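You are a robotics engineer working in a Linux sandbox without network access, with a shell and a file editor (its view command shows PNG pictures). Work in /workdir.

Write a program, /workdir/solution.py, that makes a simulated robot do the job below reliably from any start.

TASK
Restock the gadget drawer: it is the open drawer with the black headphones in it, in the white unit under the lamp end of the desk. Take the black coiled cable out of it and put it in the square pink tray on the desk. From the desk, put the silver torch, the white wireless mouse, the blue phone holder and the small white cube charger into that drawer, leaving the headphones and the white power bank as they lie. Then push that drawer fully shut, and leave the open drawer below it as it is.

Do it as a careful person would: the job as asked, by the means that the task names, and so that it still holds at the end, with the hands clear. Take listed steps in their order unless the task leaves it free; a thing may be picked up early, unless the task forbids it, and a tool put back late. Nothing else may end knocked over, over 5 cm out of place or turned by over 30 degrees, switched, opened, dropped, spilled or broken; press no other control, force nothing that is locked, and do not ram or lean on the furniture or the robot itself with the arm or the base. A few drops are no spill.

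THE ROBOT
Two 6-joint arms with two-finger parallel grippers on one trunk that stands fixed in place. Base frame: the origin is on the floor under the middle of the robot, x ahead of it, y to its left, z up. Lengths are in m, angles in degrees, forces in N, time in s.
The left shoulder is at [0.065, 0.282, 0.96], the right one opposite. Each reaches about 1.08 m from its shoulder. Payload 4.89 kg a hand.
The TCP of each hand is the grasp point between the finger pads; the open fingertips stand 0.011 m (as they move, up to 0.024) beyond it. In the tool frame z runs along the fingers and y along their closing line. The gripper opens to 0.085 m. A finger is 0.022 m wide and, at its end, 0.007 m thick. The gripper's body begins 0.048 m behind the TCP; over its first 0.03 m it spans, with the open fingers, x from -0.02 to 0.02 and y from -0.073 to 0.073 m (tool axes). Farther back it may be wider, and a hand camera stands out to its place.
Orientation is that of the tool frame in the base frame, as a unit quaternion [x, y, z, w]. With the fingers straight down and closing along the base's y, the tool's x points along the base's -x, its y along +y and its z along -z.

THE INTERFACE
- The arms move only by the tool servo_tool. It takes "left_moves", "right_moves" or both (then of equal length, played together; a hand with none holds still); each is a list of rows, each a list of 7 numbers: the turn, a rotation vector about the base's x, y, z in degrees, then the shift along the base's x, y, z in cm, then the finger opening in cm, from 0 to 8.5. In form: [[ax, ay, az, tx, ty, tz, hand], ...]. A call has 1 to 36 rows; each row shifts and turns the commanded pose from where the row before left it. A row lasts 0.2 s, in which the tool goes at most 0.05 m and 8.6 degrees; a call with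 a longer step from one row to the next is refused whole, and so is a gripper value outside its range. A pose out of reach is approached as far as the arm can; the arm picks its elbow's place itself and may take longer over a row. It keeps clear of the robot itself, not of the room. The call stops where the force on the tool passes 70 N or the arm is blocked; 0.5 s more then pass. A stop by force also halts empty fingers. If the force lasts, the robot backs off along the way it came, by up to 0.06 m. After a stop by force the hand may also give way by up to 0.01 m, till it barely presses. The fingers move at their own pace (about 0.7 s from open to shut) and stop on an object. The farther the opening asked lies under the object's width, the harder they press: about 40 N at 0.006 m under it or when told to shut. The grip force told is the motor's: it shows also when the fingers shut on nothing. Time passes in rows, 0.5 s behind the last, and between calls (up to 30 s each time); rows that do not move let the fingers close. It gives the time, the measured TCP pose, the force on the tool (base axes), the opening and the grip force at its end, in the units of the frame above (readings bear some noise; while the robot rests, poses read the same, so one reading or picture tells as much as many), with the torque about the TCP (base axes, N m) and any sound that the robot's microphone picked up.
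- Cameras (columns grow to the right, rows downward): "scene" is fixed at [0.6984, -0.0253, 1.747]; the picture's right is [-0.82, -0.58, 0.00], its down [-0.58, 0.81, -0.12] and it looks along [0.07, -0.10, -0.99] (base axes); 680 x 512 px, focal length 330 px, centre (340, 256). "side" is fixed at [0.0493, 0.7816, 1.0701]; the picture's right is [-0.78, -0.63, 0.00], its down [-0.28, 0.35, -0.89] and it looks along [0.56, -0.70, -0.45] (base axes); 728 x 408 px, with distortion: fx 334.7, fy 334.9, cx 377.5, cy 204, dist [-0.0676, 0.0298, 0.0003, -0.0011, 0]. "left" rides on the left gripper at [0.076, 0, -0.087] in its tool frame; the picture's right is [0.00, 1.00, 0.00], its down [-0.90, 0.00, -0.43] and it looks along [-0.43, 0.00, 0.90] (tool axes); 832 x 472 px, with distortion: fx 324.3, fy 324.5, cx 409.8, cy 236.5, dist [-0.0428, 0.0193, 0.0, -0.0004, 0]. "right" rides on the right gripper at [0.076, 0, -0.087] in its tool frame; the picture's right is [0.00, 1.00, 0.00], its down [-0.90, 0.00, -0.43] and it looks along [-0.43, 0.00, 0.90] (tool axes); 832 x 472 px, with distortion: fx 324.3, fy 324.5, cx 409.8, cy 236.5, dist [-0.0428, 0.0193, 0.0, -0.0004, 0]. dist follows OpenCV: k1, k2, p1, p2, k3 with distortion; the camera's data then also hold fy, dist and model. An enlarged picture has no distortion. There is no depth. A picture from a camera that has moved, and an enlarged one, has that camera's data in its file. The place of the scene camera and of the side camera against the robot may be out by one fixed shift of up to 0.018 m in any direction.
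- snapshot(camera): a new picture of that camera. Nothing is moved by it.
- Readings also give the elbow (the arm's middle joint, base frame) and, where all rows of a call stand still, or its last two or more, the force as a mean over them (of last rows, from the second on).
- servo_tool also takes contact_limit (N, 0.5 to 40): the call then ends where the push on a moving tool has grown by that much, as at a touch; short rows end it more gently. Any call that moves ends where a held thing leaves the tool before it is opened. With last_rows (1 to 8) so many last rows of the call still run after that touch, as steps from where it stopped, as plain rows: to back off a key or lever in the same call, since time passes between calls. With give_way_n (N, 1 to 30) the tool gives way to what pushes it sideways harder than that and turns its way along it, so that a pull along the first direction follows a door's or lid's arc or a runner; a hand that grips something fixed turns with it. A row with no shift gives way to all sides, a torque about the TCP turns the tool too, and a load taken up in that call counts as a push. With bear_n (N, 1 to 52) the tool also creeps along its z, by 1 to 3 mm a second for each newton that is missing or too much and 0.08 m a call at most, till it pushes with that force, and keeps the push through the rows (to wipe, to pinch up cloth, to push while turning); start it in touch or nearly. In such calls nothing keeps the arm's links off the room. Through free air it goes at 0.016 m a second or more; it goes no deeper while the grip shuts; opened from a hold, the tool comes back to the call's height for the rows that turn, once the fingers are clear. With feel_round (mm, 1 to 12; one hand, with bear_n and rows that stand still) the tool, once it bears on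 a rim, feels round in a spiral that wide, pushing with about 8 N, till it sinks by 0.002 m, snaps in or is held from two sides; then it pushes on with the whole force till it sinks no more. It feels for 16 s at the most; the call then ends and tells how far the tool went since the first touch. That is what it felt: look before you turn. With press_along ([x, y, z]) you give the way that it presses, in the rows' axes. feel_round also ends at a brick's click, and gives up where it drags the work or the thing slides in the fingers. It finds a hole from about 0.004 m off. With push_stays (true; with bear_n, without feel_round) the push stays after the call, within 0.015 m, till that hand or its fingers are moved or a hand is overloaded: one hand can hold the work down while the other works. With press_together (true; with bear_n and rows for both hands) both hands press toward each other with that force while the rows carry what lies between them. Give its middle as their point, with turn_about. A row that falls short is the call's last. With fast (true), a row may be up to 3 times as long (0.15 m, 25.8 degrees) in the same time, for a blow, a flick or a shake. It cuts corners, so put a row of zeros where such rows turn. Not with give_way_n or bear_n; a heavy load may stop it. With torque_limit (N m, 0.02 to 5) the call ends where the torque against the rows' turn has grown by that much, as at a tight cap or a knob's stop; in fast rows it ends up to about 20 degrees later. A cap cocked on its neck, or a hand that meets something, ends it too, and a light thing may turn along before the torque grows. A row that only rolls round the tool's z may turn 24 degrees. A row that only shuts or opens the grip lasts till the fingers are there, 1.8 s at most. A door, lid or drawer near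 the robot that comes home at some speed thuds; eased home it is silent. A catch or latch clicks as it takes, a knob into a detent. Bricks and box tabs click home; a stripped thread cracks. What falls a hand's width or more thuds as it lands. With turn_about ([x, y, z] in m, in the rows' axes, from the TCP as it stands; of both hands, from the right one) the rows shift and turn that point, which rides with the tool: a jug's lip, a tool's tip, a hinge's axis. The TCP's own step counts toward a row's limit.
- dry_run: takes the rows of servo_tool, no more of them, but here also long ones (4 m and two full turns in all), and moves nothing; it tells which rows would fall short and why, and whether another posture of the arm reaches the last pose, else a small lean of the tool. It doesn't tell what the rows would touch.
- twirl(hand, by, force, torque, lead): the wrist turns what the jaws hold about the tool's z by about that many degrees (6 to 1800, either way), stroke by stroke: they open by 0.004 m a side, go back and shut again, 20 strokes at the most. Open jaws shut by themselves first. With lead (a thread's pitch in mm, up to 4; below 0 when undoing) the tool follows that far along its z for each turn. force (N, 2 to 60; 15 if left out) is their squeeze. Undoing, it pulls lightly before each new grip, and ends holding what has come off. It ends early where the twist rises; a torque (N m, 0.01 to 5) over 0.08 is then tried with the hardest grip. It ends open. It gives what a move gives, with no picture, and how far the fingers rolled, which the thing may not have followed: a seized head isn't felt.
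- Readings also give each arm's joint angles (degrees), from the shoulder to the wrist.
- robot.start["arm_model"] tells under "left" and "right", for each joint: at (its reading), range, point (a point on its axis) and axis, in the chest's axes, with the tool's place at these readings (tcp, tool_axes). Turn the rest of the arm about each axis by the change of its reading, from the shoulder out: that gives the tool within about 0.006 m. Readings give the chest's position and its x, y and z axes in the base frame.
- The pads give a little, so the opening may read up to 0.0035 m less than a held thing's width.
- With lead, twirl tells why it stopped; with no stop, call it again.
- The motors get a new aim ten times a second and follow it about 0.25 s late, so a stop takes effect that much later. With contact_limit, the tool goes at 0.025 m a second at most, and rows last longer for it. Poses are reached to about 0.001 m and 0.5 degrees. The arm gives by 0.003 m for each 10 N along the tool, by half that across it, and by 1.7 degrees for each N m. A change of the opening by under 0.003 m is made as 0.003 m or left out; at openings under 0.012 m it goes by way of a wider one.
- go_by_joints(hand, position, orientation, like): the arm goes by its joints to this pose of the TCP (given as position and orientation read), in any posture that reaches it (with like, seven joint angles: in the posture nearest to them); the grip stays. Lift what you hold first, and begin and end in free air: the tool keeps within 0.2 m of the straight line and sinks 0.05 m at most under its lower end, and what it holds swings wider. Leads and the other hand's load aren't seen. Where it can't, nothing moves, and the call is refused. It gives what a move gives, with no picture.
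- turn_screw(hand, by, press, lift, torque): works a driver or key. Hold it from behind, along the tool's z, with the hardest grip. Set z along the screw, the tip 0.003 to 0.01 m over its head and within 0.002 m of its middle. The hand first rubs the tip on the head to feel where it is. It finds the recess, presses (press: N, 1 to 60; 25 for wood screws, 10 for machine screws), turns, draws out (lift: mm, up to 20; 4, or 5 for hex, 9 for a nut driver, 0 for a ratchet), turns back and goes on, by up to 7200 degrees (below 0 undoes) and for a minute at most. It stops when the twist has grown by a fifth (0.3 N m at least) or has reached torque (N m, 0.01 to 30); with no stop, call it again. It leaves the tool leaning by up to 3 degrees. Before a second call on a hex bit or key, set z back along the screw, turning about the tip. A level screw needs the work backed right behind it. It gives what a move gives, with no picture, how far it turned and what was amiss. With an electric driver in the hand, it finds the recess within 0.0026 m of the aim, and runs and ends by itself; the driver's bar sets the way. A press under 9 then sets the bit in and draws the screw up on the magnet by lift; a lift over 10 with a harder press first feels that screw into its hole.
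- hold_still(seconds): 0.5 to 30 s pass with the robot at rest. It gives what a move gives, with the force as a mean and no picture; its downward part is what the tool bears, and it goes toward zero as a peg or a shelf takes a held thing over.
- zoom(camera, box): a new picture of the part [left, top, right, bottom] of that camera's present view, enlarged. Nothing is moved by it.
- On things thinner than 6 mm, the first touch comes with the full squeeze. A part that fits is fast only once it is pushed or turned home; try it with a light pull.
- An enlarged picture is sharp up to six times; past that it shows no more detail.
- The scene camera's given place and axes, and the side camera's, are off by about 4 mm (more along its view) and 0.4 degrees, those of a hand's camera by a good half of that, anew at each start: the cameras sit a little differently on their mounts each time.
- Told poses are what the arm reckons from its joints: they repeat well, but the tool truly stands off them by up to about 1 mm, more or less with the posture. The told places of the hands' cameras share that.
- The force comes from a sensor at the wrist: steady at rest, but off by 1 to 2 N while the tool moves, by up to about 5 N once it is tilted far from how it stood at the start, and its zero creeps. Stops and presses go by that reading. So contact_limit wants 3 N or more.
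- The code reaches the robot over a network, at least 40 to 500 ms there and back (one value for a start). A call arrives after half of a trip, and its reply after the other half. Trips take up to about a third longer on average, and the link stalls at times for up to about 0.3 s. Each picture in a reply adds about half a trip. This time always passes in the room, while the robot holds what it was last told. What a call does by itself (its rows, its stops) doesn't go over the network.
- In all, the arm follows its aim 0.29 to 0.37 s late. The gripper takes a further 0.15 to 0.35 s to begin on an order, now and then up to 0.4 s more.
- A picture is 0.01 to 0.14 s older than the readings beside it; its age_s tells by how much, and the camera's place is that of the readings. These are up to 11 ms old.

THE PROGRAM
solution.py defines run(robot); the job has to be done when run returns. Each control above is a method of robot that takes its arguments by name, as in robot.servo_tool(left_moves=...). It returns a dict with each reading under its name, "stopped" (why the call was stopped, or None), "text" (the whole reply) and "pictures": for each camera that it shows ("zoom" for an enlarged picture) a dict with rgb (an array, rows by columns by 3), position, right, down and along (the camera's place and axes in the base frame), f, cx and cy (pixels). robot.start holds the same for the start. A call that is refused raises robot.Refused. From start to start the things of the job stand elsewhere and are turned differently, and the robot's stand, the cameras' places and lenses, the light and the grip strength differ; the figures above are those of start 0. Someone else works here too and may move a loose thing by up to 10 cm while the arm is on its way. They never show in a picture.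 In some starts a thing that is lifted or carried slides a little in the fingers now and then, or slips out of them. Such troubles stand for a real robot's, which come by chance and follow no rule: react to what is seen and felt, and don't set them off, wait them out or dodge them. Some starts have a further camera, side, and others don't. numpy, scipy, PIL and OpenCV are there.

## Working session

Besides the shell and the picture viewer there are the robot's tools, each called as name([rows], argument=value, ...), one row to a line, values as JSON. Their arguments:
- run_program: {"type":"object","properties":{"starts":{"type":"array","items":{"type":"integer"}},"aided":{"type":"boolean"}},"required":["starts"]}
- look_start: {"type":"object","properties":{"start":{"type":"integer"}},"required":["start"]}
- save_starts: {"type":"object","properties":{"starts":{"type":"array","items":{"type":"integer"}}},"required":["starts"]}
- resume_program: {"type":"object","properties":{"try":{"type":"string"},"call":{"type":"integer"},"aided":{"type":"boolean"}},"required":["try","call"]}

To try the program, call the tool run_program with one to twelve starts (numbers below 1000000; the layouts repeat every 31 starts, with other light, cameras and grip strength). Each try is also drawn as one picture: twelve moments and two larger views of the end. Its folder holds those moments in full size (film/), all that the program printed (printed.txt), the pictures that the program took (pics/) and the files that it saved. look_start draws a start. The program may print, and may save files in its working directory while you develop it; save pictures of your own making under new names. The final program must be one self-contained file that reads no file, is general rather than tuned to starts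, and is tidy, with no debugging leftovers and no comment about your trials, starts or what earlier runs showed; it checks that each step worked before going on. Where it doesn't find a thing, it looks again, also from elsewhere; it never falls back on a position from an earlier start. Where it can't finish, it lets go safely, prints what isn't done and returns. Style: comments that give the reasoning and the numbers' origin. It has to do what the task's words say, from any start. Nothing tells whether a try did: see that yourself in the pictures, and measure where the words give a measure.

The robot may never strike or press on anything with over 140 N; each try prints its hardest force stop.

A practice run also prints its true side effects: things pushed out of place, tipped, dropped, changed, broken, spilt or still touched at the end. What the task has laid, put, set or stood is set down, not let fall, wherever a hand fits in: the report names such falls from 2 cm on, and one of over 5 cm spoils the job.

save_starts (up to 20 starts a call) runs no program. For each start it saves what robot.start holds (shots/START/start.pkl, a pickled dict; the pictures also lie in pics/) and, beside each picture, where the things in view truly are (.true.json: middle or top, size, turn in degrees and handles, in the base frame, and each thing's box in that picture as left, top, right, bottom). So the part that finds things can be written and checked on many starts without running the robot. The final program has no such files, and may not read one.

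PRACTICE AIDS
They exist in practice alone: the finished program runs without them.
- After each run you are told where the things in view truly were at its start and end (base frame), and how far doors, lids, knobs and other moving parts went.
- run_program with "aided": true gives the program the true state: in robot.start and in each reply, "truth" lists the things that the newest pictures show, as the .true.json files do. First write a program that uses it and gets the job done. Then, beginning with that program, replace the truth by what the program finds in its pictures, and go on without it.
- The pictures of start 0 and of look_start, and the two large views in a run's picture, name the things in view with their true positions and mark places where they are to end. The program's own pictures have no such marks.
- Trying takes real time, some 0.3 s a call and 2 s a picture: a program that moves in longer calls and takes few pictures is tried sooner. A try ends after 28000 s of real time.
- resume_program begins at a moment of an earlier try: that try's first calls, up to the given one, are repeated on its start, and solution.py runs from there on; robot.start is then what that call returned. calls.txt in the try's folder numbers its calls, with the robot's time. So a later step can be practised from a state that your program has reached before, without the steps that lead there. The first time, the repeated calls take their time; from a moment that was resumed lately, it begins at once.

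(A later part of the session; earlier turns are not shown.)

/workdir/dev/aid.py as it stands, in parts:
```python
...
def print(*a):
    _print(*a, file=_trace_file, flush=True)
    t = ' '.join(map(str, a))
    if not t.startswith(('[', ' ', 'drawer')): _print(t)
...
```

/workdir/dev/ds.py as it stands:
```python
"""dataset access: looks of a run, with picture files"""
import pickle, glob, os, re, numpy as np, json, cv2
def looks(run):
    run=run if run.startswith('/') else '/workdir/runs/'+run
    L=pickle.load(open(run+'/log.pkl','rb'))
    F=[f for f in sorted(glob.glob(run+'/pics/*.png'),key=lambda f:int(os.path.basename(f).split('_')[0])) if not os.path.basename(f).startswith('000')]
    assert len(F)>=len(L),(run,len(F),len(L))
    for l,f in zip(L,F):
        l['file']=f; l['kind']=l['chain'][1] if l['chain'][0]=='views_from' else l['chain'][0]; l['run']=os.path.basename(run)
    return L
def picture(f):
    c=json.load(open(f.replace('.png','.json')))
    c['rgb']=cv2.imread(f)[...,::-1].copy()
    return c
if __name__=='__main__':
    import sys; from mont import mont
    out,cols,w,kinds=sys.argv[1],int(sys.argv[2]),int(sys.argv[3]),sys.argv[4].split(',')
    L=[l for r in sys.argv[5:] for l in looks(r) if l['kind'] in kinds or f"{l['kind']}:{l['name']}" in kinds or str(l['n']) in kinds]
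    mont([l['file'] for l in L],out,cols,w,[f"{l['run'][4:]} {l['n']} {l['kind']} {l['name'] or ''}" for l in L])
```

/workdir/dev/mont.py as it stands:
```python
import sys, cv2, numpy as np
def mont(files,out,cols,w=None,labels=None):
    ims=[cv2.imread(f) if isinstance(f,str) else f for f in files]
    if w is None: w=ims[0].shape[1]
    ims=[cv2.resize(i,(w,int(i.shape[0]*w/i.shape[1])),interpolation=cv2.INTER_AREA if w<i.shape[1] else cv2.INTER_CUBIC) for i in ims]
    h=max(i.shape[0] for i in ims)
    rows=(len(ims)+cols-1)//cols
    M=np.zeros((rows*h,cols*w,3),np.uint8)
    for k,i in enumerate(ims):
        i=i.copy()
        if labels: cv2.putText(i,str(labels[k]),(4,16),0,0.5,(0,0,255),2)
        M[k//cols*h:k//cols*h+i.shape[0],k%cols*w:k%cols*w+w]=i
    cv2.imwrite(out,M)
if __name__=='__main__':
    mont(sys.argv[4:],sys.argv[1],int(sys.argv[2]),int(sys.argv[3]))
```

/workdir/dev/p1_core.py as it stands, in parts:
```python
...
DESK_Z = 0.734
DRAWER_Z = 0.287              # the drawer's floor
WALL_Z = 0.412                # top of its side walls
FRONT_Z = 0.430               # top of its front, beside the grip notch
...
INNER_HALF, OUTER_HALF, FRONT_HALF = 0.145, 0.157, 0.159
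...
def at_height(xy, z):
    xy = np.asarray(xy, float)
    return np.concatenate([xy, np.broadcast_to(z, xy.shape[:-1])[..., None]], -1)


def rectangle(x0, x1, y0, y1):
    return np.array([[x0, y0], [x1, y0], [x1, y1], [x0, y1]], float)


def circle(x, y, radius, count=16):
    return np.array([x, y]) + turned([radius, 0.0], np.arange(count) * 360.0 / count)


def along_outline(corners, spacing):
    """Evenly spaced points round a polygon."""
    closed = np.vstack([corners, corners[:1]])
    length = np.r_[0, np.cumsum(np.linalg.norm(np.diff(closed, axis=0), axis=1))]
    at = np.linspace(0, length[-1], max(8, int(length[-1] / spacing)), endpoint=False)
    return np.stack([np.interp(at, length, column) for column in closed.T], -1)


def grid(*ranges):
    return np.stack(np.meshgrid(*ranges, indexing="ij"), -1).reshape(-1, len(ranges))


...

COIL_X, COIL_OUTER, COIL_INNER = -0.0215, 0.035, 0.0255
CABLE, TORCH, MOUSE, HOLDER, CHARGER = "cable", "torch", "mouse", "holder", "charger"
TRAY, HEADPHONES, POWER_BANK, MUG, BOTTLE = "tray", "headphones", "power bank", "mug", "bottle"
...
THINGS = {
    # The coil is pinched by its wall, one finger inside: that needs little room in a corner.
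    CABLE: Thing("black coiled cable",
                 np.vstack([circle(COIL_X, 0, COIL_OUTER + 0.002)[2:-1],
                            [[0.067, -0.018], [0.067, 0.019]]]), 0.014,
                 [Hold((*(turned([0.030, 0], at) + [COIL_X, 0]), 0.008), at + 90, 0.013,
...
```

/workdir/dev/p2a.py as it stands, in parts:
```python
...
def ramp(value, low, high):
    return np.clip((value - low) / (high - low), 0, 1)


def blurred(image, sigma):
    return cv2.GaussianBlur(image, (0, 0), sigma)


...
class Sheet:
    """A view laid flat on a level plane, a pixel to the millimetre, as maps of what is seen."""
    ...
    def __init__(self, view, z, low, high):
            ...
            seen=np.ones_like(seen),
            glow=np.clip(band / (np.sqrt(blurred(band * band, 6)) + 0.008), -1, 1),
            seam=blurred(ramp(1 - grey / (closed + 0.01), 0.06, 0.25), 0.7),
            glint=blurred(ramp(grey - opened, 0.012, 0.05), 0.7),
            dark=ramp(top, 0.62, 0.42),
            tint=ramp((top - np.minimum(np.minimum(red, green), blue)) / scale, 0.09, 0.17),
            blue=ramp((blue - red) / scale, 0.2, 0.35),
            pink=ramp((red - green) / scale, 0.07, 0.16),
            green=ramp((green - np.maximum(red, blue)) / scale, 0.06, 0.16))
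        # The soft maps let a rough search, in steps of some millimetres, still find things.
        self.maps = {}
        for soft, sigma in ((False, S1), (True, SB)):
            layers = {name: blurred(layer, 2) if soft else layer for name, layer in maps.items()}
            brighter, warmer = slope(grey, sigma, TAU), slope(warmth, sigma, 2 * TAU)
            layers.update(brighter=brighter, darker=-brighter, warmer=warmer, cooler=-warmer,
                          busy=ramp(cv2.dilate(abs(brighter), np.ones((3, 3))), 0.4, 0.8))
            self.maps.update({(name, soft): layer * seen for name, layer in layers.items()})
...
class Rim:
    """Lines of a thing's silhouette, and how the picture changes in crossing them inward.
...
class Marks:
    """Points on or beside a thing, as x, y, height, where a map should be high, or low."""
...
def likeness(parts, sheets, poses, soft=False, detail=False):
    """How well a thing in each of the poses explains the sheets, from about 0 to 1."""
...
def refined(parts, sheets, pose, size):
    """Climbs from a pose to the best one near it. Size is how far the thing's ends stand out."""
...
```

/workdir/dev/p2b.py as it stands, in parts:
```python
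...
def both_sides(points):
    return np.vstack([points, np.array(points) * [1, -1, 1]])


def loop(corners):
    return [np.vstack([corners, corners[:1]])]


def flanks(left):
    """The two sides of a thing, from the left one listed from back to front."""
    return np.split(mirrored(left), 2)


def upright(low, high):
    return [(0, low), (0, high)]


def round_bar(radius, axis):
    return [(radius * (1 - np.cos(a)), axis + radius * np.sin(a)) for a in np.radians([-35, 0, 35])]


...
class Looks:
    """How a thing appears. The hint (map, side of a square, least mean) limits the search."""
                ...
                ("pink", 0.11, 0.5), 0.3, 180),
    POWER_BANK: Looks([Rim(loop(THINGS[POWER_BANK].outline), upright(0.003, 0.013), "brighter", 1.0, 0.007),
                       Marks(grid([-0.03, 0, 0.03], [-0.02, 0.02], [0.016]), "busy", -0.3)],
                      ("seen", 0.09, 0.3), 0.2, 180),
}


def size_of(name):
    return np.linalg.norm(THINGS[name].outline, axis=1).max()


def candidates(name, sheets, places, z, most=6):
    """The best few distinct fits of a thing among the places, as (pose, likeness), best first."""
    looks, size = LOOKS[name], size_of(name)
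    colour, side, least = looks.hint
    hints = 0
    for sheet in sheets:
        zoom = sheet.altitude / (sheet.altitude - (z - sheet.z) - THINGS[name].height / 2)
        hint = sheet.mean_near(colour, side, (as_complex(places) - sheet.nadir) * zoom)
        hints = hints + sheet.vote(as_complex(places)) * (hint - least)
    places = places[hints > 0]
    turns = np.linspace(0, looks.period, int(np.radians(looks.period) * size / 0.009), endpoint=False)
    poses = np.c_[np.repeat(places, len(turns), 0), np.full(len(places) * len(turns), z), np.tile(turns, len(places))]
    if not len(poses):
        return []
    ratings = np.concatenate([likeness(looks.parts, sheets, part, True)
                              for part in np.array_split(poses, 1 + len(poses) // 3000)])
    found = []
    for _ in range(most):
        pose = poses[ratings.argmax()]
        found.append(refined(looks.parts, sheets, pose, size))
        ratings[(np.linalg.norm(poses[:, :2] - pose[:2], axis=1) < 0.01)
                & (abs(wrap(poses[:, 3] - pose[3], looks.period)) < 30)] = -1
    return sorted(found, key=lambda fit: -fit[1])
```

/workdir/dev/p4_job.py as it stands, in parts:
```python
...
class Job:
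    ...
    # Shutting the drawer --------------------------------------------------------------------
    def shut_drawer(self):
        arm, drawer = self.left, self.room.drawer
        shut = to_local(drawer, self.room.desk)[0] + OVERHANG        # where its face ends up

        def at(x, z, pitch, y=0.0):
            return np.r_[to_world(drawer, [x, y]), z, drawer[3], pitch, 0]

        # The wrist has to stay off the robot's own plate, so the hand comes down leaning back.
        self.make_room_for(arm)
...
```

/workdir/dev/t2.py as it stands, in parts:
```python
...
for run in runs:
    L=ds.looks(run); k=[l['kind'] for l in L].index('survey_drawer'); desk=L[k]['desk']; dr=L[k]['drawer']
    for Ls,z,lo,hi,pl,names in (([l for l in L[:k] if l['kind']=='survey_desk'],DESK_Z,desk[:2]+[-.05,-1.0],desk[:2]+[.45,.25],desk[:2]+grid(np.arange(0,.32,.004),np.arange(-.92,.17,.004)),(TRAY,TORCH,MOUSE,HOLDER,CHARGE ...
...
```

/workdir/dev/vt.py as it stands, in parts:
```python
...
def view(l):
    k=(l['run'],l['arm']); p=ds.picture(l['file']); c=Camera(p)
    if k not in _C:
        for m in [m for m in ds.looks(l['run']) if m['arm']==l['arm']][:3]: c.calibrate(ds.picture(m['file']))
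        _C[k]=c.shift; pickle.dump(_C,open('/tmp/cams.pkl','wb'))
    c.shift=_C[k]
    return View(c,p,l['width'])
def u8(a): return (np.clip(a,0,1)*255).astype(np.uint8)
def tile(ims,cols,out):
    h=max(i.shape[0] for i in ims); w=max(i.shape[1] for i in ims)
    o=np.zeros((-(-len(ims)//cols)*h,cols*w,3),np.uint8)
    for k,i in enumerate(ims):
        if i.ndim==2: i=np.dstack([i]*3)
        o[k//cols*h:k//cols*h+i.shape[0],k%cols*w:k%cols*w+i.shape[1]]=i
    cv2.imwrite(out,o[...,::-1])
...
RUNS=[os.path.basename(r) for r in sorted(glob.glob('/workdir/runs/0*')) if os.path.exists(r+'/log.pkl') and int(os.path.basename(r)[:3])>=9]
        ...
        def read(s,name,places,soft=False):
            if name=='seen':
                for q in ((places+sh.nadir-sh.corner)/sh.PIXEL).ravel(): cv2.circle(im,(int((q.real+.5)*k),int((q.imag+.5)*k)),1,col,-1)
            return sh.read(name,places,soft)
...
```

View /workdir/v/a.png

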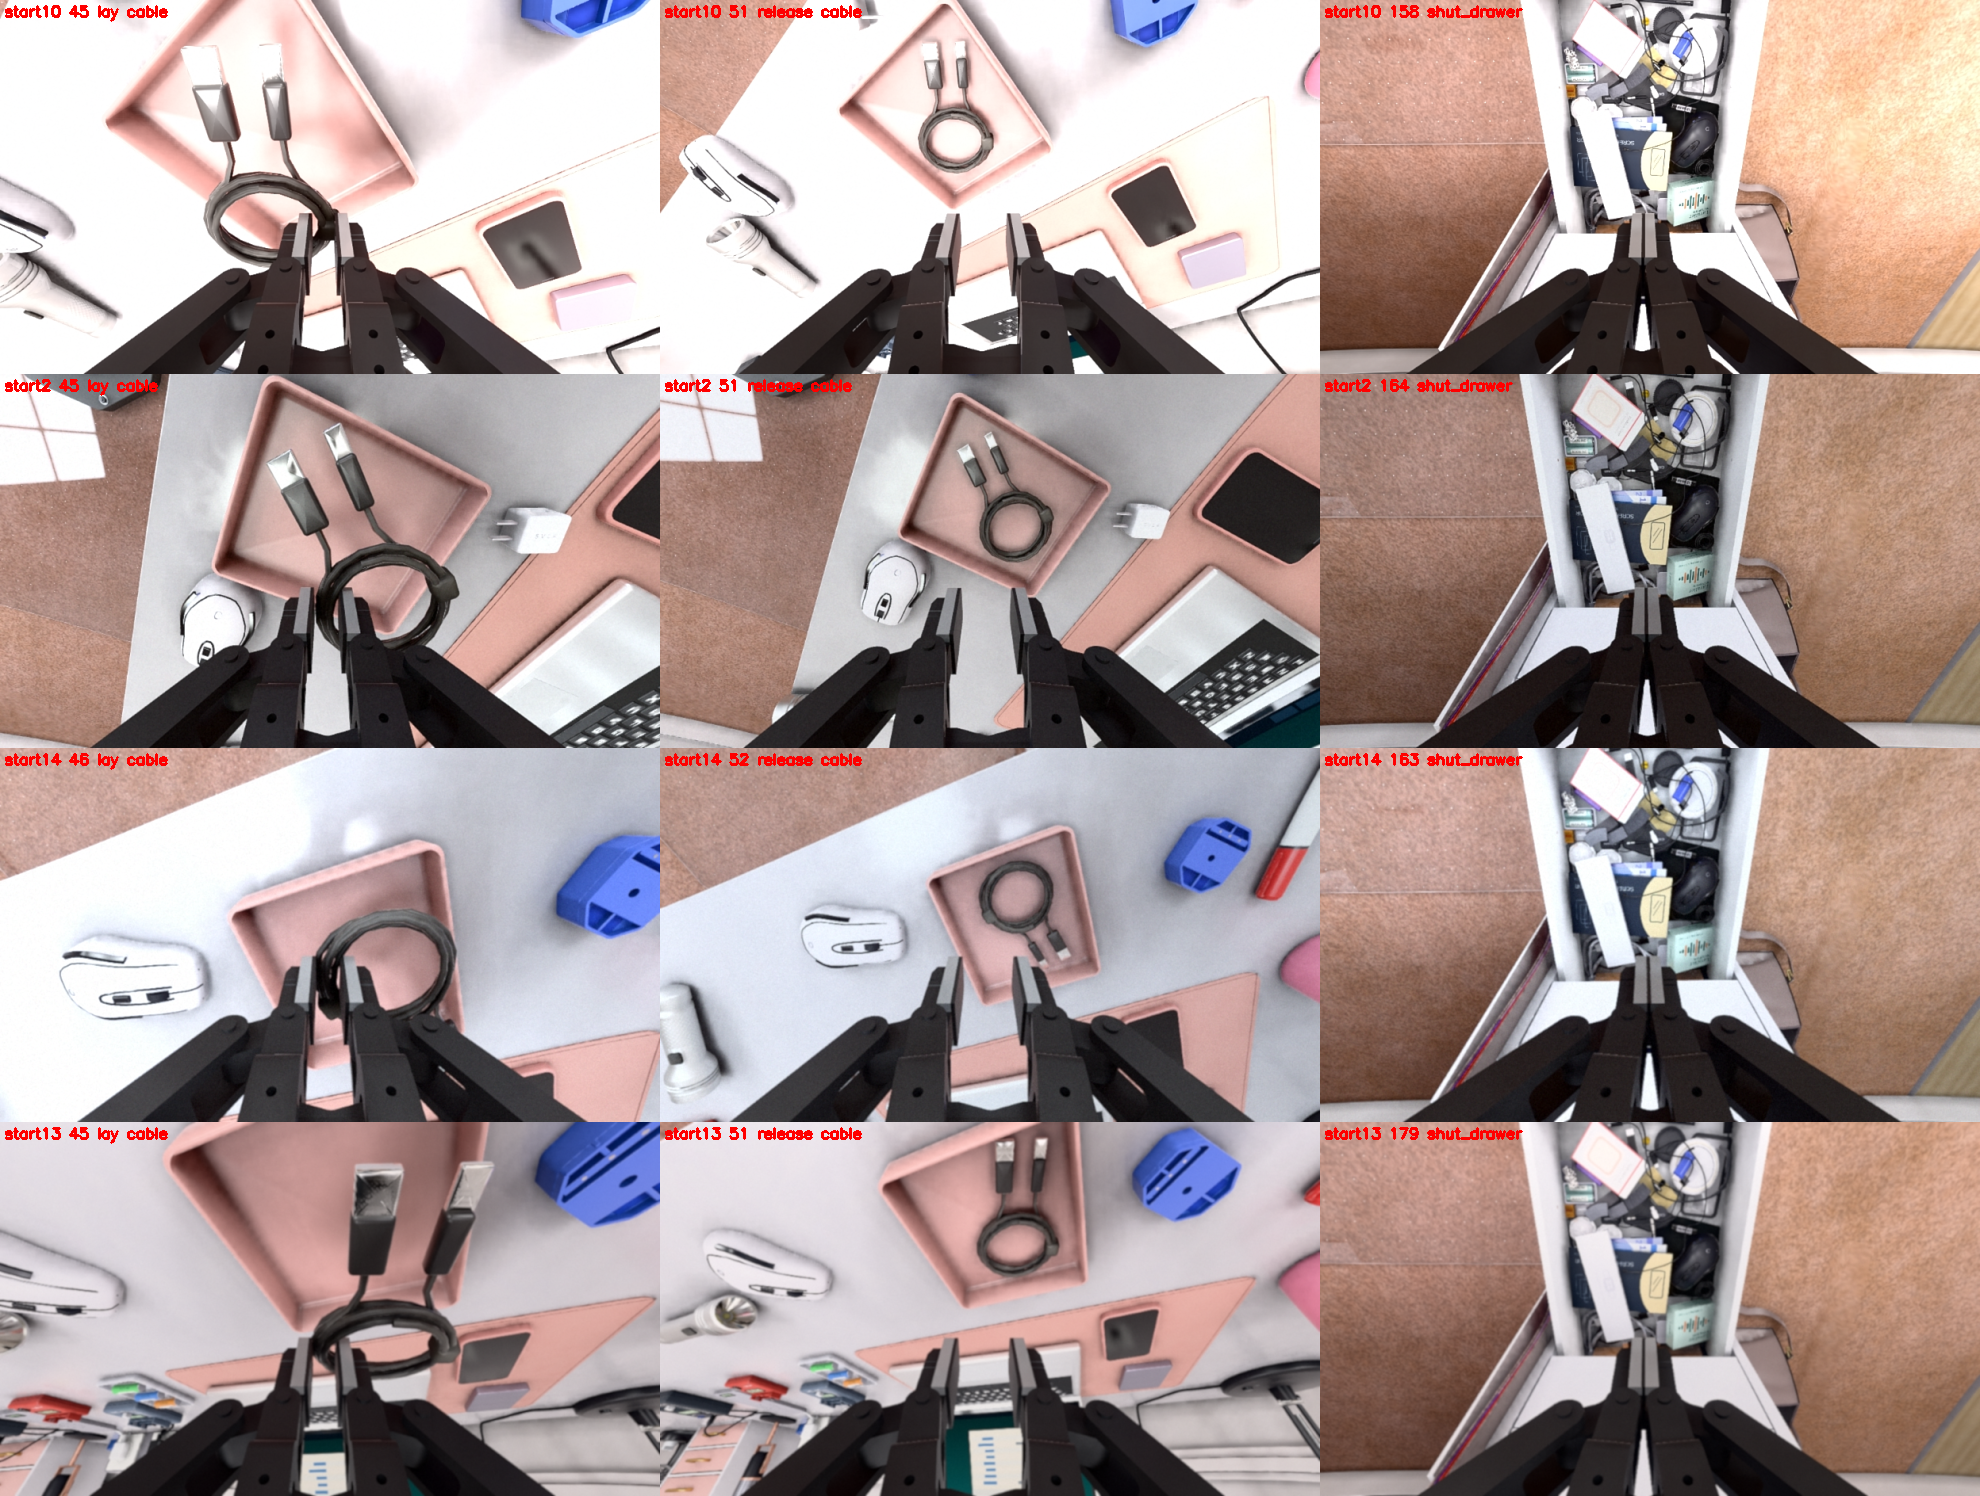

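```bash
cd /workdir/dev; export OMP_NUM_THREADS=1; python3 t3.py headphones 0.036 .13 .12 2 0.6 3 ../v/a.png; python3 t3.py cable 0.007 .075 .05 1 0.6 3 ../v/b.png; python3 - <<'E'
import ds
l=ds.looks('011_start5')[3]
for k,v in l['truth'].items(): print(k,{a:b for a,b in v.items() if a in('centre','size','yaw','foot_top_z')})
E
```

```text
coiled cable {'centre': [0.418, 0.279, 0.294], 'size': [0.112, 0.069, 0.014], 'yaw': 5.0, 'foot_top_z': [0.287, 0.301]}
torch {'centre': [0.824, -0.438, 0.756], 'size': [0.167, 0.044, 0.044], 'yaw': -38.0, 'foot_top_z': [0.734, 0.778]}
white wireless mouse {'centre': [0.765, -0.25, 0.751], 'size': [0.107, 0.063, 0.035], 'yaw': -90.0, 'foot_top_z': [0.734, 0.769]}
blue phone holder {'centre': [0.742, -0.004, 0.745], 'size': [0.059, 0.046, 0.023], 'yaw': -151.0, 'foot_top_z': [0.734, 0.757]}
small white charger {'centre': [0.868, 0.003, 0.747], 'size': [0.045, 0.028, 0.026], 'yaw': 166.0, 'foot_top_z': [0.734, 0.76]}
left unit middle drawer {'centre': [0.558, 0.2, 0.331]}
marker pen {'centre': [0.82, 0.14, 0.743], 'size': [0.135, 0.02, 0.018], 'yaw': -20.0, 'foot_top_z': [0.734, 0.752]}
pink tray {'centre': [0.825, -0.12, 0.749], 'size': [0.13, 0.15, 0.03], 'yaw': -90.0, 'foot_top_z': [0.734, 0.764]}
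lid {'centre': [0.94, 0.31, 0.944], 'size': [0.032, 0.032, 0.013], 'yaw': -90.0, 'foot_top_z': [0.937, 0.95]}
sticky notes {'centre': [0.79, 0.28, 0.739], 'size': [0.076, 0.076, 0.01], 'yaw': -82.0, 'foot_top_z': [0.734, 0.744]}
mug {'centre': [1.0, 0.2, 0.781], 'size': [0.116, 0.078, 0.095], 'yaw': 50.0, 'foot_top_z': [0.734, 0.829]}
water bottle {'centre': [0.94, 0.31, 0.84], 'size': [0.064, 0.064, 0.213], 'yaw': -90.0, 'foot_top_z': [0.734, 0.947]}
wireless mouse scroll wheel {'centre': [0.765, -0.277, 0.756]}
pink phone {'centre': [1.065, 0.0, 0.741], 'size': [0.071, 0.142, 0.01], 'yaw': -87.0, 'foot_top_z': [0.736, 0.745]}
```

View /workdir/v/a.png

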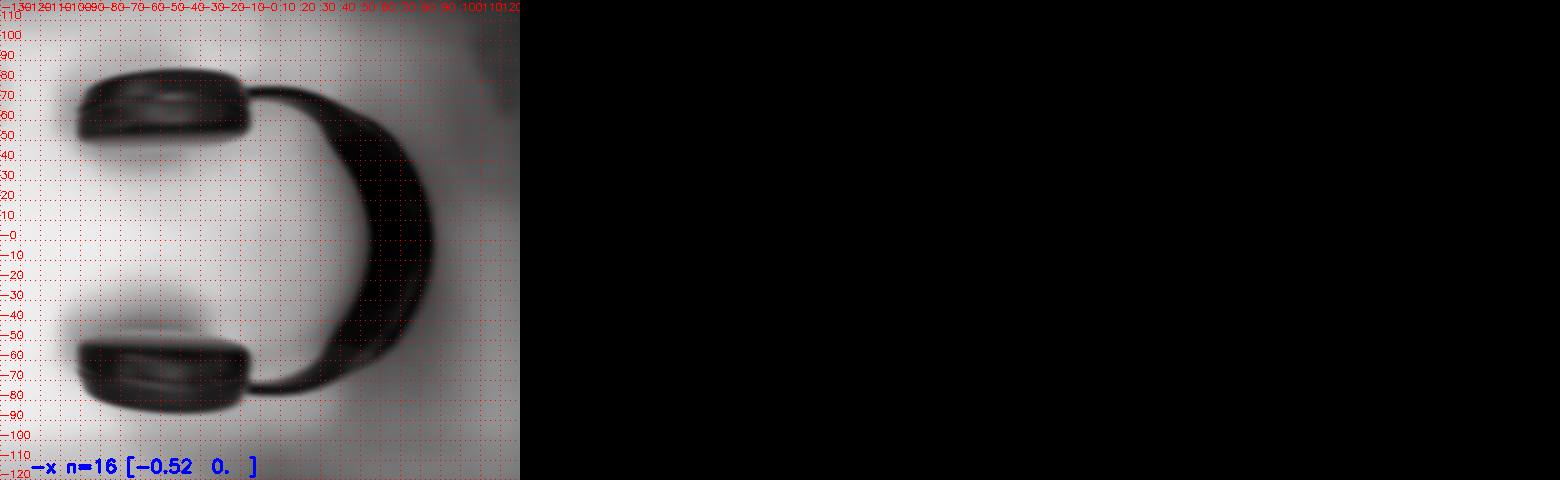

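View /workdir/v/b.png

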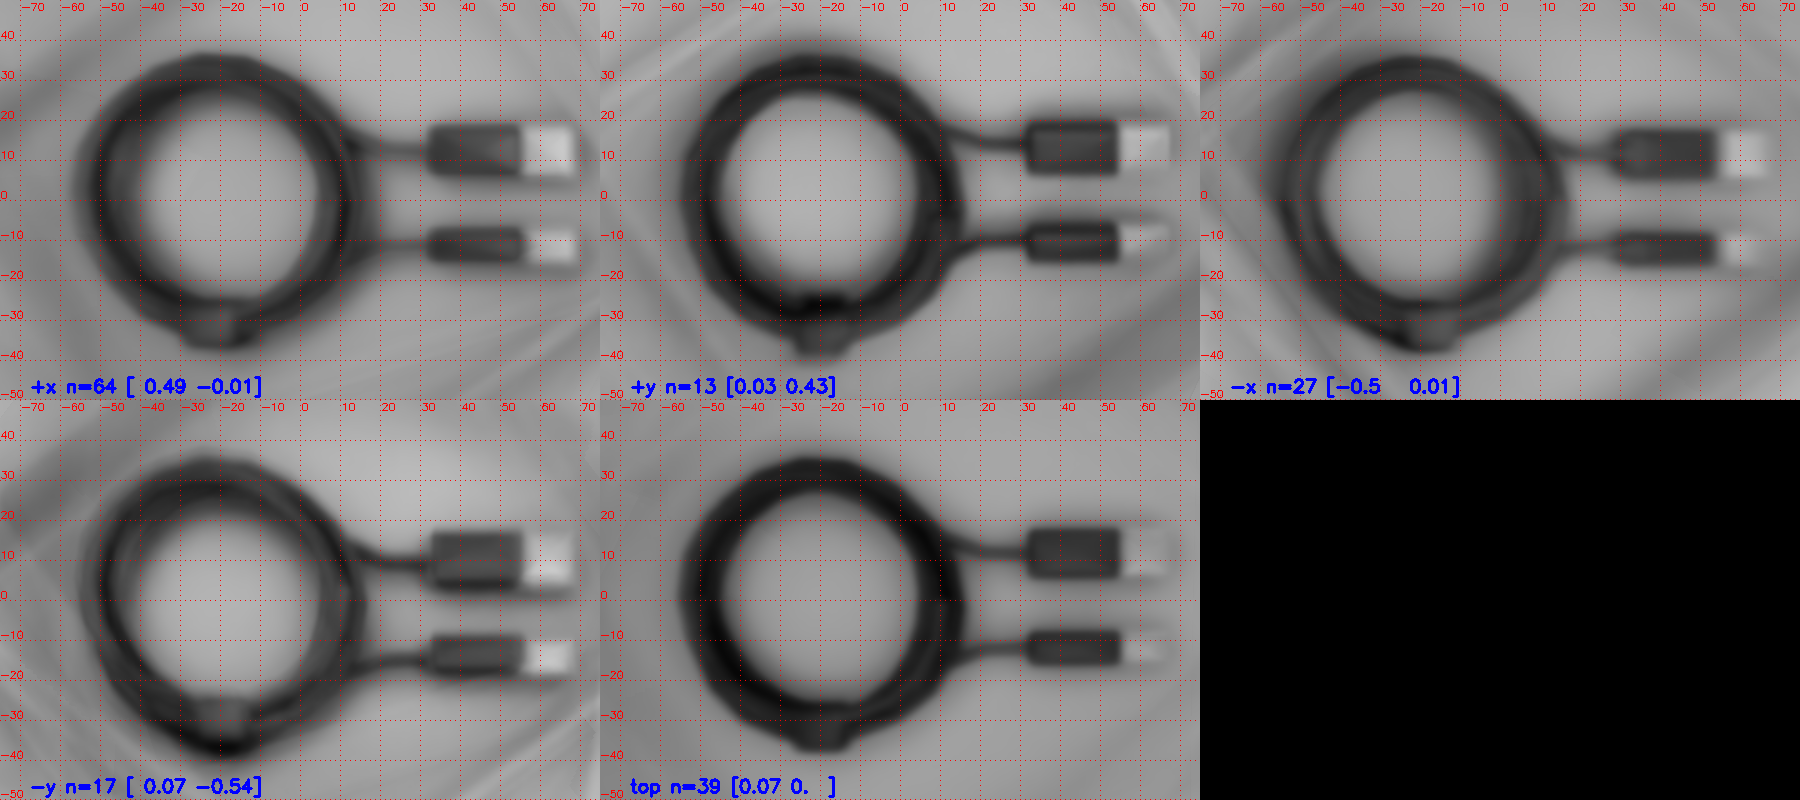

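```bash
cd /workdir/dev; export OMP_NUM_THREADS=1; python3 - <<'E'
import ds,cv2,numpy as np
exec(open('vt.py').read())
ims=[]
for run in ('011_start10','010_start2','012_start14','012_start19','010_start13','011_start5'):
    L=ds.looks(run); desk=L[5]['desk']
    for l in L[2:4]:
        v=view(l)
        sh=Sheet(v,DESK_Z,desk[:2]+[.1,-.12],desk[:2]+[.55,.33]); r,g,b=cv2.split(blurred(sh.rgb,1)); sc=sh.rgb.max(2)+.1
        if l is L[2]: ims+=[u8(sh.rgb*.8)[::2,::2],u8(np.dstack([(r-g)/sc*2,(g-np.maximum(r,b))/sc*4,(b-g)/sc*5]))[::2,::2]]
        sh=Sheet(v,DESK_Z+.207,desk[:2]+[.13,0],desk[:2]+[.355,.225]); r,g,b=cv2.split(blurred(sh.rgb,1)); sc=sh.rgb.max(2)+.1
        ims+=[u8(sh.rgb*.8),u8((g-b)/sc*2)]
tile(ims,6,'../v/a.png')
E
```

```text
(no output)
```

View /workdir/v/a.png

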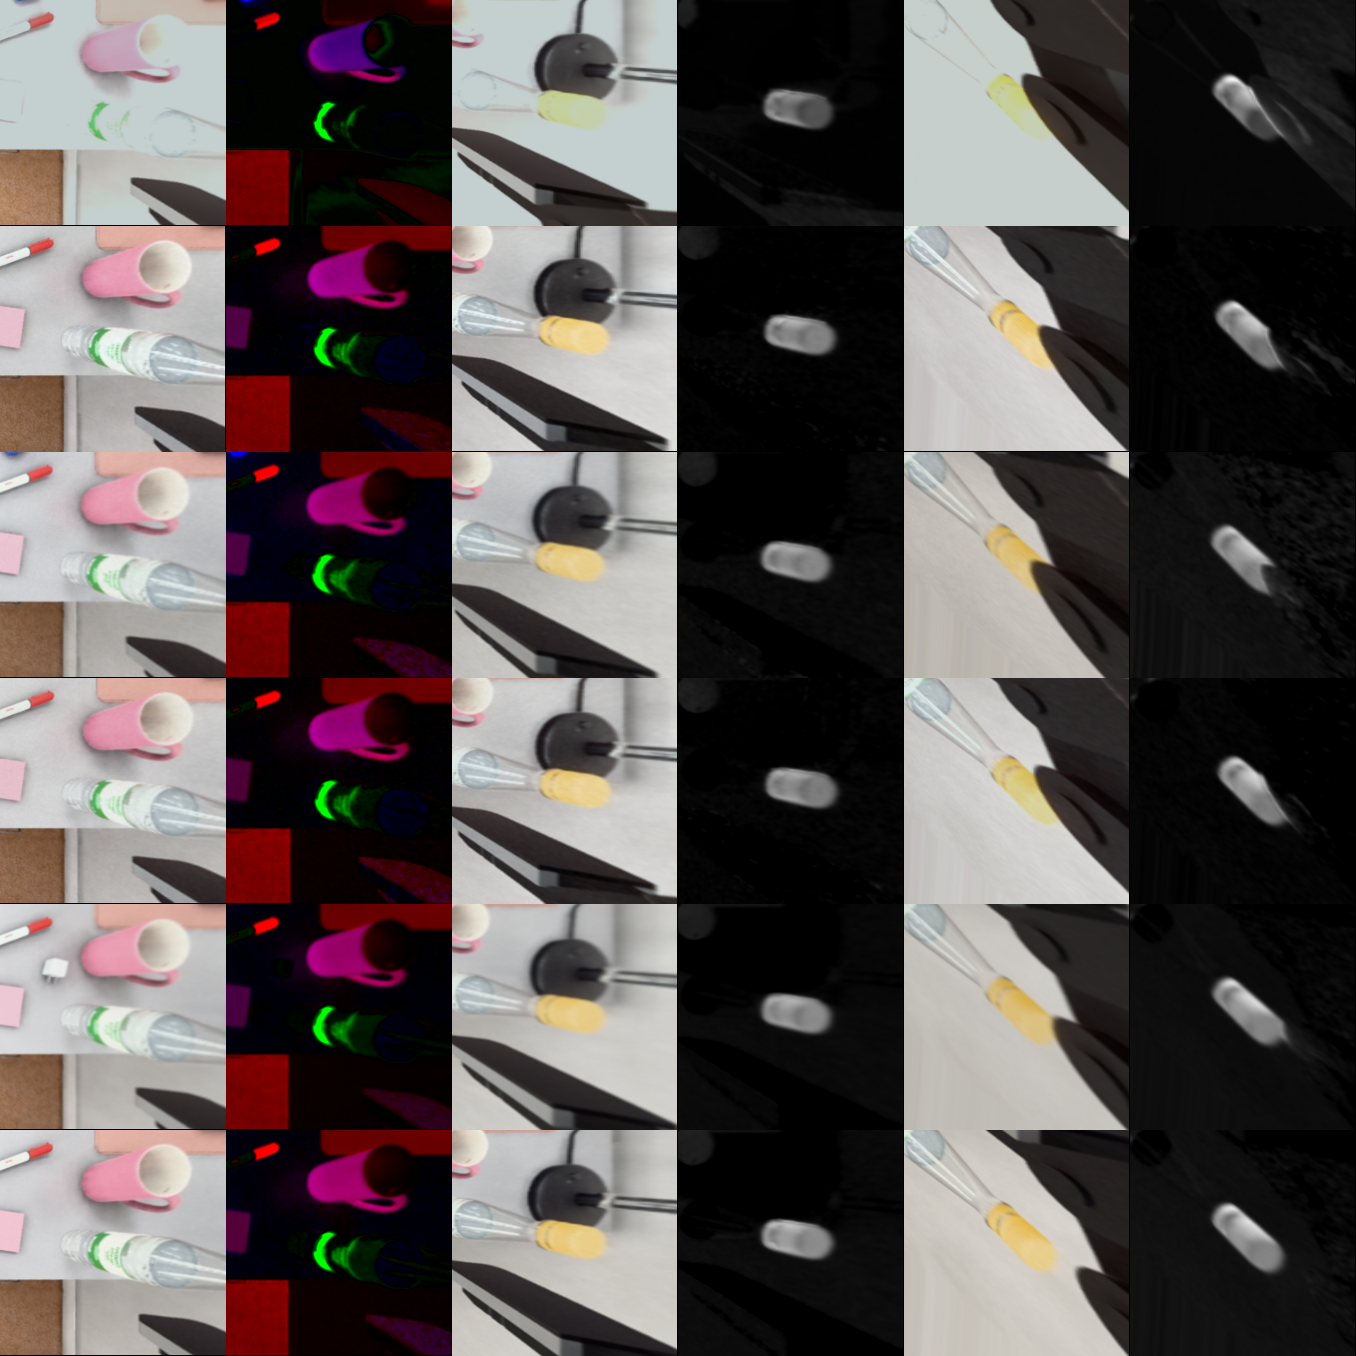

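```bash
cd /workdir/dev; export OMP_NUM_THREADS=1; python3 - <<'E'
s=open('p1_core.py').read()
s=s.replace("COIL_X, COIL_OUTER, COIL_INNER = -0.0215, 0.035, 0.0255","COIL_X, COIL_OUTER, COIL_INNER = -0.020, 0.0355, 0.0255")
open('p1_core.py','w').write(s)
s=open('p2a.py').read()
s=s.replace("""            green=ramp(""","""            rose=ramp((np.minimum(red, blue) - green) / scale, 0.03, 0.07),
            green=ramp(""")
open('p2a.py','w').write(s)
s=open('p2b.py').read()
i=s.index("    POWER_BANK: Looks("); j=s.index("def size_of")
s=s[:i]+'''    POWER_BANK: Looks([
        Rim(loop(THINGS[POWER_BANK].outline), upright(0.003, 0.013), "brighter", 0.5, 0.007),
        Marks(at_height(along_outline(rectangle(-0.072, 0.072, -0.036, 0.036), 0.012), 0.006), "glow", -0.4),
        Marks(at_height(along_outline(rectangle(-0.065, 0.065, -0.029, 0.029), 0.02), 0.015), "glow", 0.2),
        Marks(grid([-0.03, 0, 0.03], [-0.02, 0.02], [0.016]), "busy", -0.3)],
        ("seen", 0.09, 0.3), 0.2, 180),
    HEADPHONES: Looks([
        Rim(flanks([(-0.085, 0.081), (-0.025, 0.083)]), upright(0.02, 0.055), "darker", 0.25, 0.01),
        Rim([side[::-1] for side in flanks([(-0.085, 0.050), (-0.025, 0.051)])], upright(0.015, 0.06), "darker", 0.25, 0.01),
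        Rim([[(-0.092, 0.072), (-0.092, 0.054)], [(-0.092, -0.054), (-0.092, -0.072)]], round_bar(0.036, 0.036), "darker", 0.15),
        Marks(both_sides(grid([-0.075, -0.035], [0.066], [0.04])), "dark", 0.2),
        Marks(both_sides([(0.0, 0.074, 0.036), (0.045, 0.052, 0.036), (0.07, 0.015, 0.036)]), "dark", 0.2),
        Marks(grid([-0.07, -0.03], [-0.02, 0.02], [0.03]), "dark", -0.4)],
        ("dark", 0.16, 0.12), 0.3),
    # These two are round, and only ever seen from the robot's side.
    MUG: Looks([Rim([circle(0, 0, 0.039)[3:14]], [(0.008, 0), (0, 0.095)], "warmer", 0.6),
                Marks(grid([-0.03], [-0.015, 0.015], [0.01, 0.045, 0.08]), "rose", 0.4)],
               ("rose", 0.05, 0.5), 0.4, 1),
    BOTTLE: Looks([Marks(at_height(circle(0, 0, 0.032, 24)[7:18], 0.078), "green", 1.0),
                   Marks(at_height(circle(0, 0, 0.032, 24)[9:16], 0.060), "green", -0.5)],
                  ("green", 0.05, 0.05), 0.3, 1),
}
# The furniture is whiter and cooler than the brown floor beside it.
DRAWER_LOOKS = [
    part for change in ("brighter", "cooler") for part in (
        Rim(flanks([(0.04, OUTER_HALF), (0.26, OUTER_HALF)]), [(0, WALL_Z - DRAWER_Z)], change, 0.3, 0.02),
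        Rim([[(0, 0.15), (0, 0.08)], [(0, -0.08), (0, -0.15)]], [(0, FRONT_Z - DRAWER_Z)], change, 0.2, 0.01))]
DESK_LOOKS = [Rim([[(0, -0.25), (0, -0.6)]], upright(-THK, 0), change, 0.5, 0.01) for change in ("brighter", "cooler")]
SHUT_LOOKS = [Rim([[(0, 0.13), (0, -0.13)]], [(0, LOWEDGE)], "brighter", 1.0)]


'''+s[j:]
s=s.replace("turns = np.linspace(0, looks.period, int(np.radians(looks.period) * size / 0.009), endpoint=False)","turns = np.linspace(0, looks.period, 1 + int(np.radians(looks.period) * size / 0.009), endpoint=False)")
s=s.replace("looks.period)) < 30)] = -1","looks.period)) < np.degrees(0.014 / size))] = -1")
s="THK,LOWEDGE=0.025,-0.01"+s
open('p2b.py','w').write(s)
E
cat > t5.py <<'E'
exec(open('vt.py').read())
P=lambda *a:print(*a,end=' ')
for run in RUNS[int(sys.argv[1])::int(sys.argv[2])]:
    L=ds.looks(run); k=[l['kind'] for l in L].index('survey_drawer'); desk=L[k]['desk']; dr=L[k]['drawer']; P(run[4:].ljust(8),(desk[:2]-[.74,.25]).round(2))
    t=time.time(); sh=[Sheet(view(l),WALL_Z,np.array([.1,-.15]),np.array([.9,.65])) for l in L[:2]]
    poses=grid(np.arange(.15,.55,.005),np.arange(0.05,.45,.005),[DRAWER_Z],np.arange(-9,9.1,1.5))
    r=np.concatenate([likeness(DRAWER_LOOKS,sh,p,True) for p in np.array_split(poses,len(poses)//3000)]); q,s=refined(DRAWER_LOOKS,sh,poses[r.argmax()],.25)
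    far=np.linalg.norm(poses[:,:2]-dr[:2],axis=1)>.025
    P('dr',((q-dr)*[1000,1000,0,1])[[0,1,3]].round(1),f'{s:.2f} soft {r.max():.2f}/{r[far].max():.2f} t{time.time()-t:.1f}')
    q,s=refined(DRAWER_LOOKS,[Sheet(view(l),WALL_Z,dr[:2]-[.05,.2],dr[:2]+[.35,.2]) for l in L[k:k+1]],q,.25); P('re',((q-dr)*[1000,1000,0,1])[[0,1,3]].round(1),f'{s:.2f}')
    for Ls in (L[:2],L[2:k]):
        sh=[Sheet(view(l),DESK_Z,desk[:2]-[.3,.7],desk[:2]+[.2,-.1]) for l in Ls]; x=np.arange(-.25,.15,.0005); poses=desk+x[:,None]*[1,0,0,0]; r=likeness(DESK_LOOKS,sh,poses)
        P('| desk',f'{x[r.argmax()]*1000:.1f} {r.max():.2f}/{r[abs(x)>.02].max():.2f}')
    if L[-1]['kind']=='shut_drawer':
        sh=[Sheet(view(L[-1]),DRAWER_Z,desk[:2]-[.3,.2],desk[:2]+[.2,.2])]; x=np.arange(-.1,.05,.0005); poses=dr*[0,1,1,1]+(desk[0]+.01+x[:,None])*[1,0,0,0]; r=likeness(SHUT_LOOKS,sh,poses)
        P('| shut',f'{x[r.argmax()]*1000:.1f} {r.max():.2f}/{r[abs(x-x[r.argmax()])>.006].max():.2f}')
    print()
E
python3 t5.py 0 2 > /tmp/a & python3 t5.py 1 2 > /tmp/b; wait; cat /tmp/a /tmp/b
```

```text
start0   [0. 0.] dr [ 0.5 -1.5  0.1] 0.59 soft 0.61/0.43 t0.8 re [ 3. -1. -0.] 0.70 | desk -5.5 0.77/0.13 | desk -2.5 0.69/0.29 | shut 0.5 0.50/0.11 
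start13  [0.05 0.05] dr [-1.5 -1.   0. ] 0.58 soft 0.63/0.41 t0.5 re [ 2.  -0.  -0.2] 0.66 | desk -8.0 0.71/0.12 | desk -4.0 0.74/0.25 | shut -1.0 0.50/0.09 
start3   [-0.05  0.05] dr [ 0. -1.  0.] 0.54 soft 0.59/0.53 t0.5 re [ 2. -0.  0.] 0.68 | desk -4.5 0.80/0.19 | desk -3.0 0.79/0.34 | shut -1.0 0.55/0.11 
start11  [0. 0.] dr [1.  0.5 0.2] 0.59 soft 0.57/0.46 t0.5 re [3. 1. 0.] 0.68 | desk -5.0 0.67/0.17 | desk -2.0 0.77/0.30 | shut 0.5 0.51/0.08 
start2   [-0.1  0. ] dr [ 2.  -2.   0.1] 0.52 soft 0.43/0.41 t0.5 re [ 3. -1.  0.] 0.62 | desk -2.5 0.76/0.17 | desk -2.0 0.74/0.25 
start5   [-0.05 -0.05] dr [ 0.5 -1.   0. ] 0.55 soft 0.60/0.46 t0.7 re [ 2. -1.  0.] 0.62 | desk -5.5 0.65/0.20 | desk -3.0 0.80/0.25 | shut -0.5 0.53/0.11 
start7   [0. 0.] dr [ 1.  -1.   0.5] 0.60 soft 0.61/0.47 t0.5 re [ 3.5 -1.   0.2] 0.67 | desk -3.5 0.73/0.15 | desk -2.0 0.69/0.22 | shut 0.0 0.44/0.11 
start9   [ 0.   -0.05] dr [-1.  -2.   0.1] 0.62 soft 0.57/0.44 t0.4 re [ 1.5 -2.   0. ] 0.73 | desk -6.0 0.83/0.18 | desk -4.0 0.80/0.31 | shut -1.0 0.49/0.11 
start15  [-0.05 -0.05] dr [ 4.5  2.  -0.2] 0.66 soft 0.62/0.41 t0.5 re [ 4.5 -0.   0. ] 0.68 | desk -4.0 0.69/0.23 | desk -2.0 0.83/0.30 | shut 3.5 0.48/0.11 
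start17  [0. 0.] dr [0.5 2.  0. ] 0.63 soft 0.60/0.38 t0.5 re [2. 1. 0.] 0.73 | desk -6.0 0.73/0.19 | desk -3.0 0.73/0.27 | shut 0.0 0.48/0.07 
start19  [0.   0.05] dr [ 4.5 -0.   0. ] 0.72 soft 0.77/0.50 t0.5 re [4.5 1.  0. ] 0.72 | desk -4.5 0.81/0.18 | desk -2.0 0.73/0.27 | shut 2.5 0.52/0.09 
start20  [-0.05  0.  ] dr [-0.5 -0.5 -0.2] 0.61 soft 0.65/0.50 t0.4 re [ 1. -1.  0.] 0.72 | desk -5.5 0.66/0.20 | desk -4.0 0.78/0.28 | shut -1.0 0.49/0.06 
start1   [ 0.   -0.05] dr [ 0. -1.  0.] 0.59 soft 0.63/0.39 t0.7 re [ 1.5 -0.  -0.2] 0.69 | desk -6.0 0.79/0.17 | desk -4.0 0.81/0.27 | shut -0.5 0.48/0.07 
start2   [-0.1  0. ] dr [ 2.  -2.   0.1] 0.52 soft 0.43/0.41 t0.5 re [ 3.5 -1.   0. ] 0.66 | desk -2.5 0.76/0.17 | desk -2.0 0.78/0.26 | shut 1.5 0.51/0.11 
start10  [0.   0.05] dr [ 1.5 -1.   0. ] 0.53 soft 0.48/0.34 t0.5 re [ 3.5 -1.5  0.1] 0.68 | desk -3.5 0.72/0.19 | desk -2.0 0.65/0.24 | shut 1.0 0.41/0.10 
start12  [-0.05 -0.05] dr [-0.5  1.5 -0.2] 0.64 soft 0.69/0.44 t0.5 re [ 1.5  1.  -0.2] 0.73 | desk -6.5 0.73/0.26 | desk -4.0 0.62/0.22 | shut -0.5 0.51/0.09 
start4   [0. 0.] dr [-0.5  0.5  0.2] 0.49 soft 0.54/0.44 t0.5 re [ 2.5 -0.5  0.3] 0.54 | desk -4.0 0.69/0.16 | desk -1.0 0.75/0.26 | shut 0.0 0.50/0.13 
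start6   [-0.05  0.05] dr [ 5.5 -3.   0. ] 0.61 soft 0.51/0.43 t0.4 re [ 5. -1.  0.] 0.77 | desk -1.0 0.78/0.15 | desk 0.0 0.57/0.19 | shut 3.5 0.49/0.12 
start8   [-0.05  0.  ] dr [ 3. -2.  0.] 0.53 soft 0.48/0.43 t0.5 re [ 5. -1.  0.] 0.67 | desk -2.5 0.71/0.15 | desk -1.0 0.78/0.25 | shut 2.5 0.49/0.08 
start14  [-0.05  0.05] dr [64.5 -3.   0.6] 0.36 soft 0.42/0.42 t0.5 re [69.  -1.5  0.4] 0.53 | desk -4.0 0.70/0.17 | desk -3.0 0.71/0.23 | shut -1.0 0.40/0.08 
start16  [0.   0.05] dr [-1.  -2.5  0.3] 0.56 soft 0.46/0.36 t0.4 re [ 2.5 -1.5  0.2] 0.63 | desk -4.0 0.72/0.21 | desk -2.0 0.78/0.26 | shut -0.5 0.36/0.12 
start18  [ 0.   -0.05] dr [ 0. -1.  0.] 0.53 soft 0.52/0.34 t0.4 re [ 2.5 -1.  -0.1] 0.65 | desk -5.0 0.77/0.14 | desk -2.5 0.82/0.29 
start2   [-0.1  0. ] dr [77.5 -2.   0. ] 0.41 soft 0.45/0.45 t0.5 re [78. -1.  0.] 0.53 | desk -2.5 0.70/0.13 | desk -2.0 0.80/0.27 | shut 1.5 0.52/0.13 
start21  [ 0.   -0.05] dr [-3.  -0.5  0.3] 0.47 soft 0.46/0.38 t0.4 re [ 0.  -1.5  0.3] 0.61 | desk -5.0 0.74/0.18 | desk -3.0 0.70/0.28 | shut -1.5 0.48/0.11 
```

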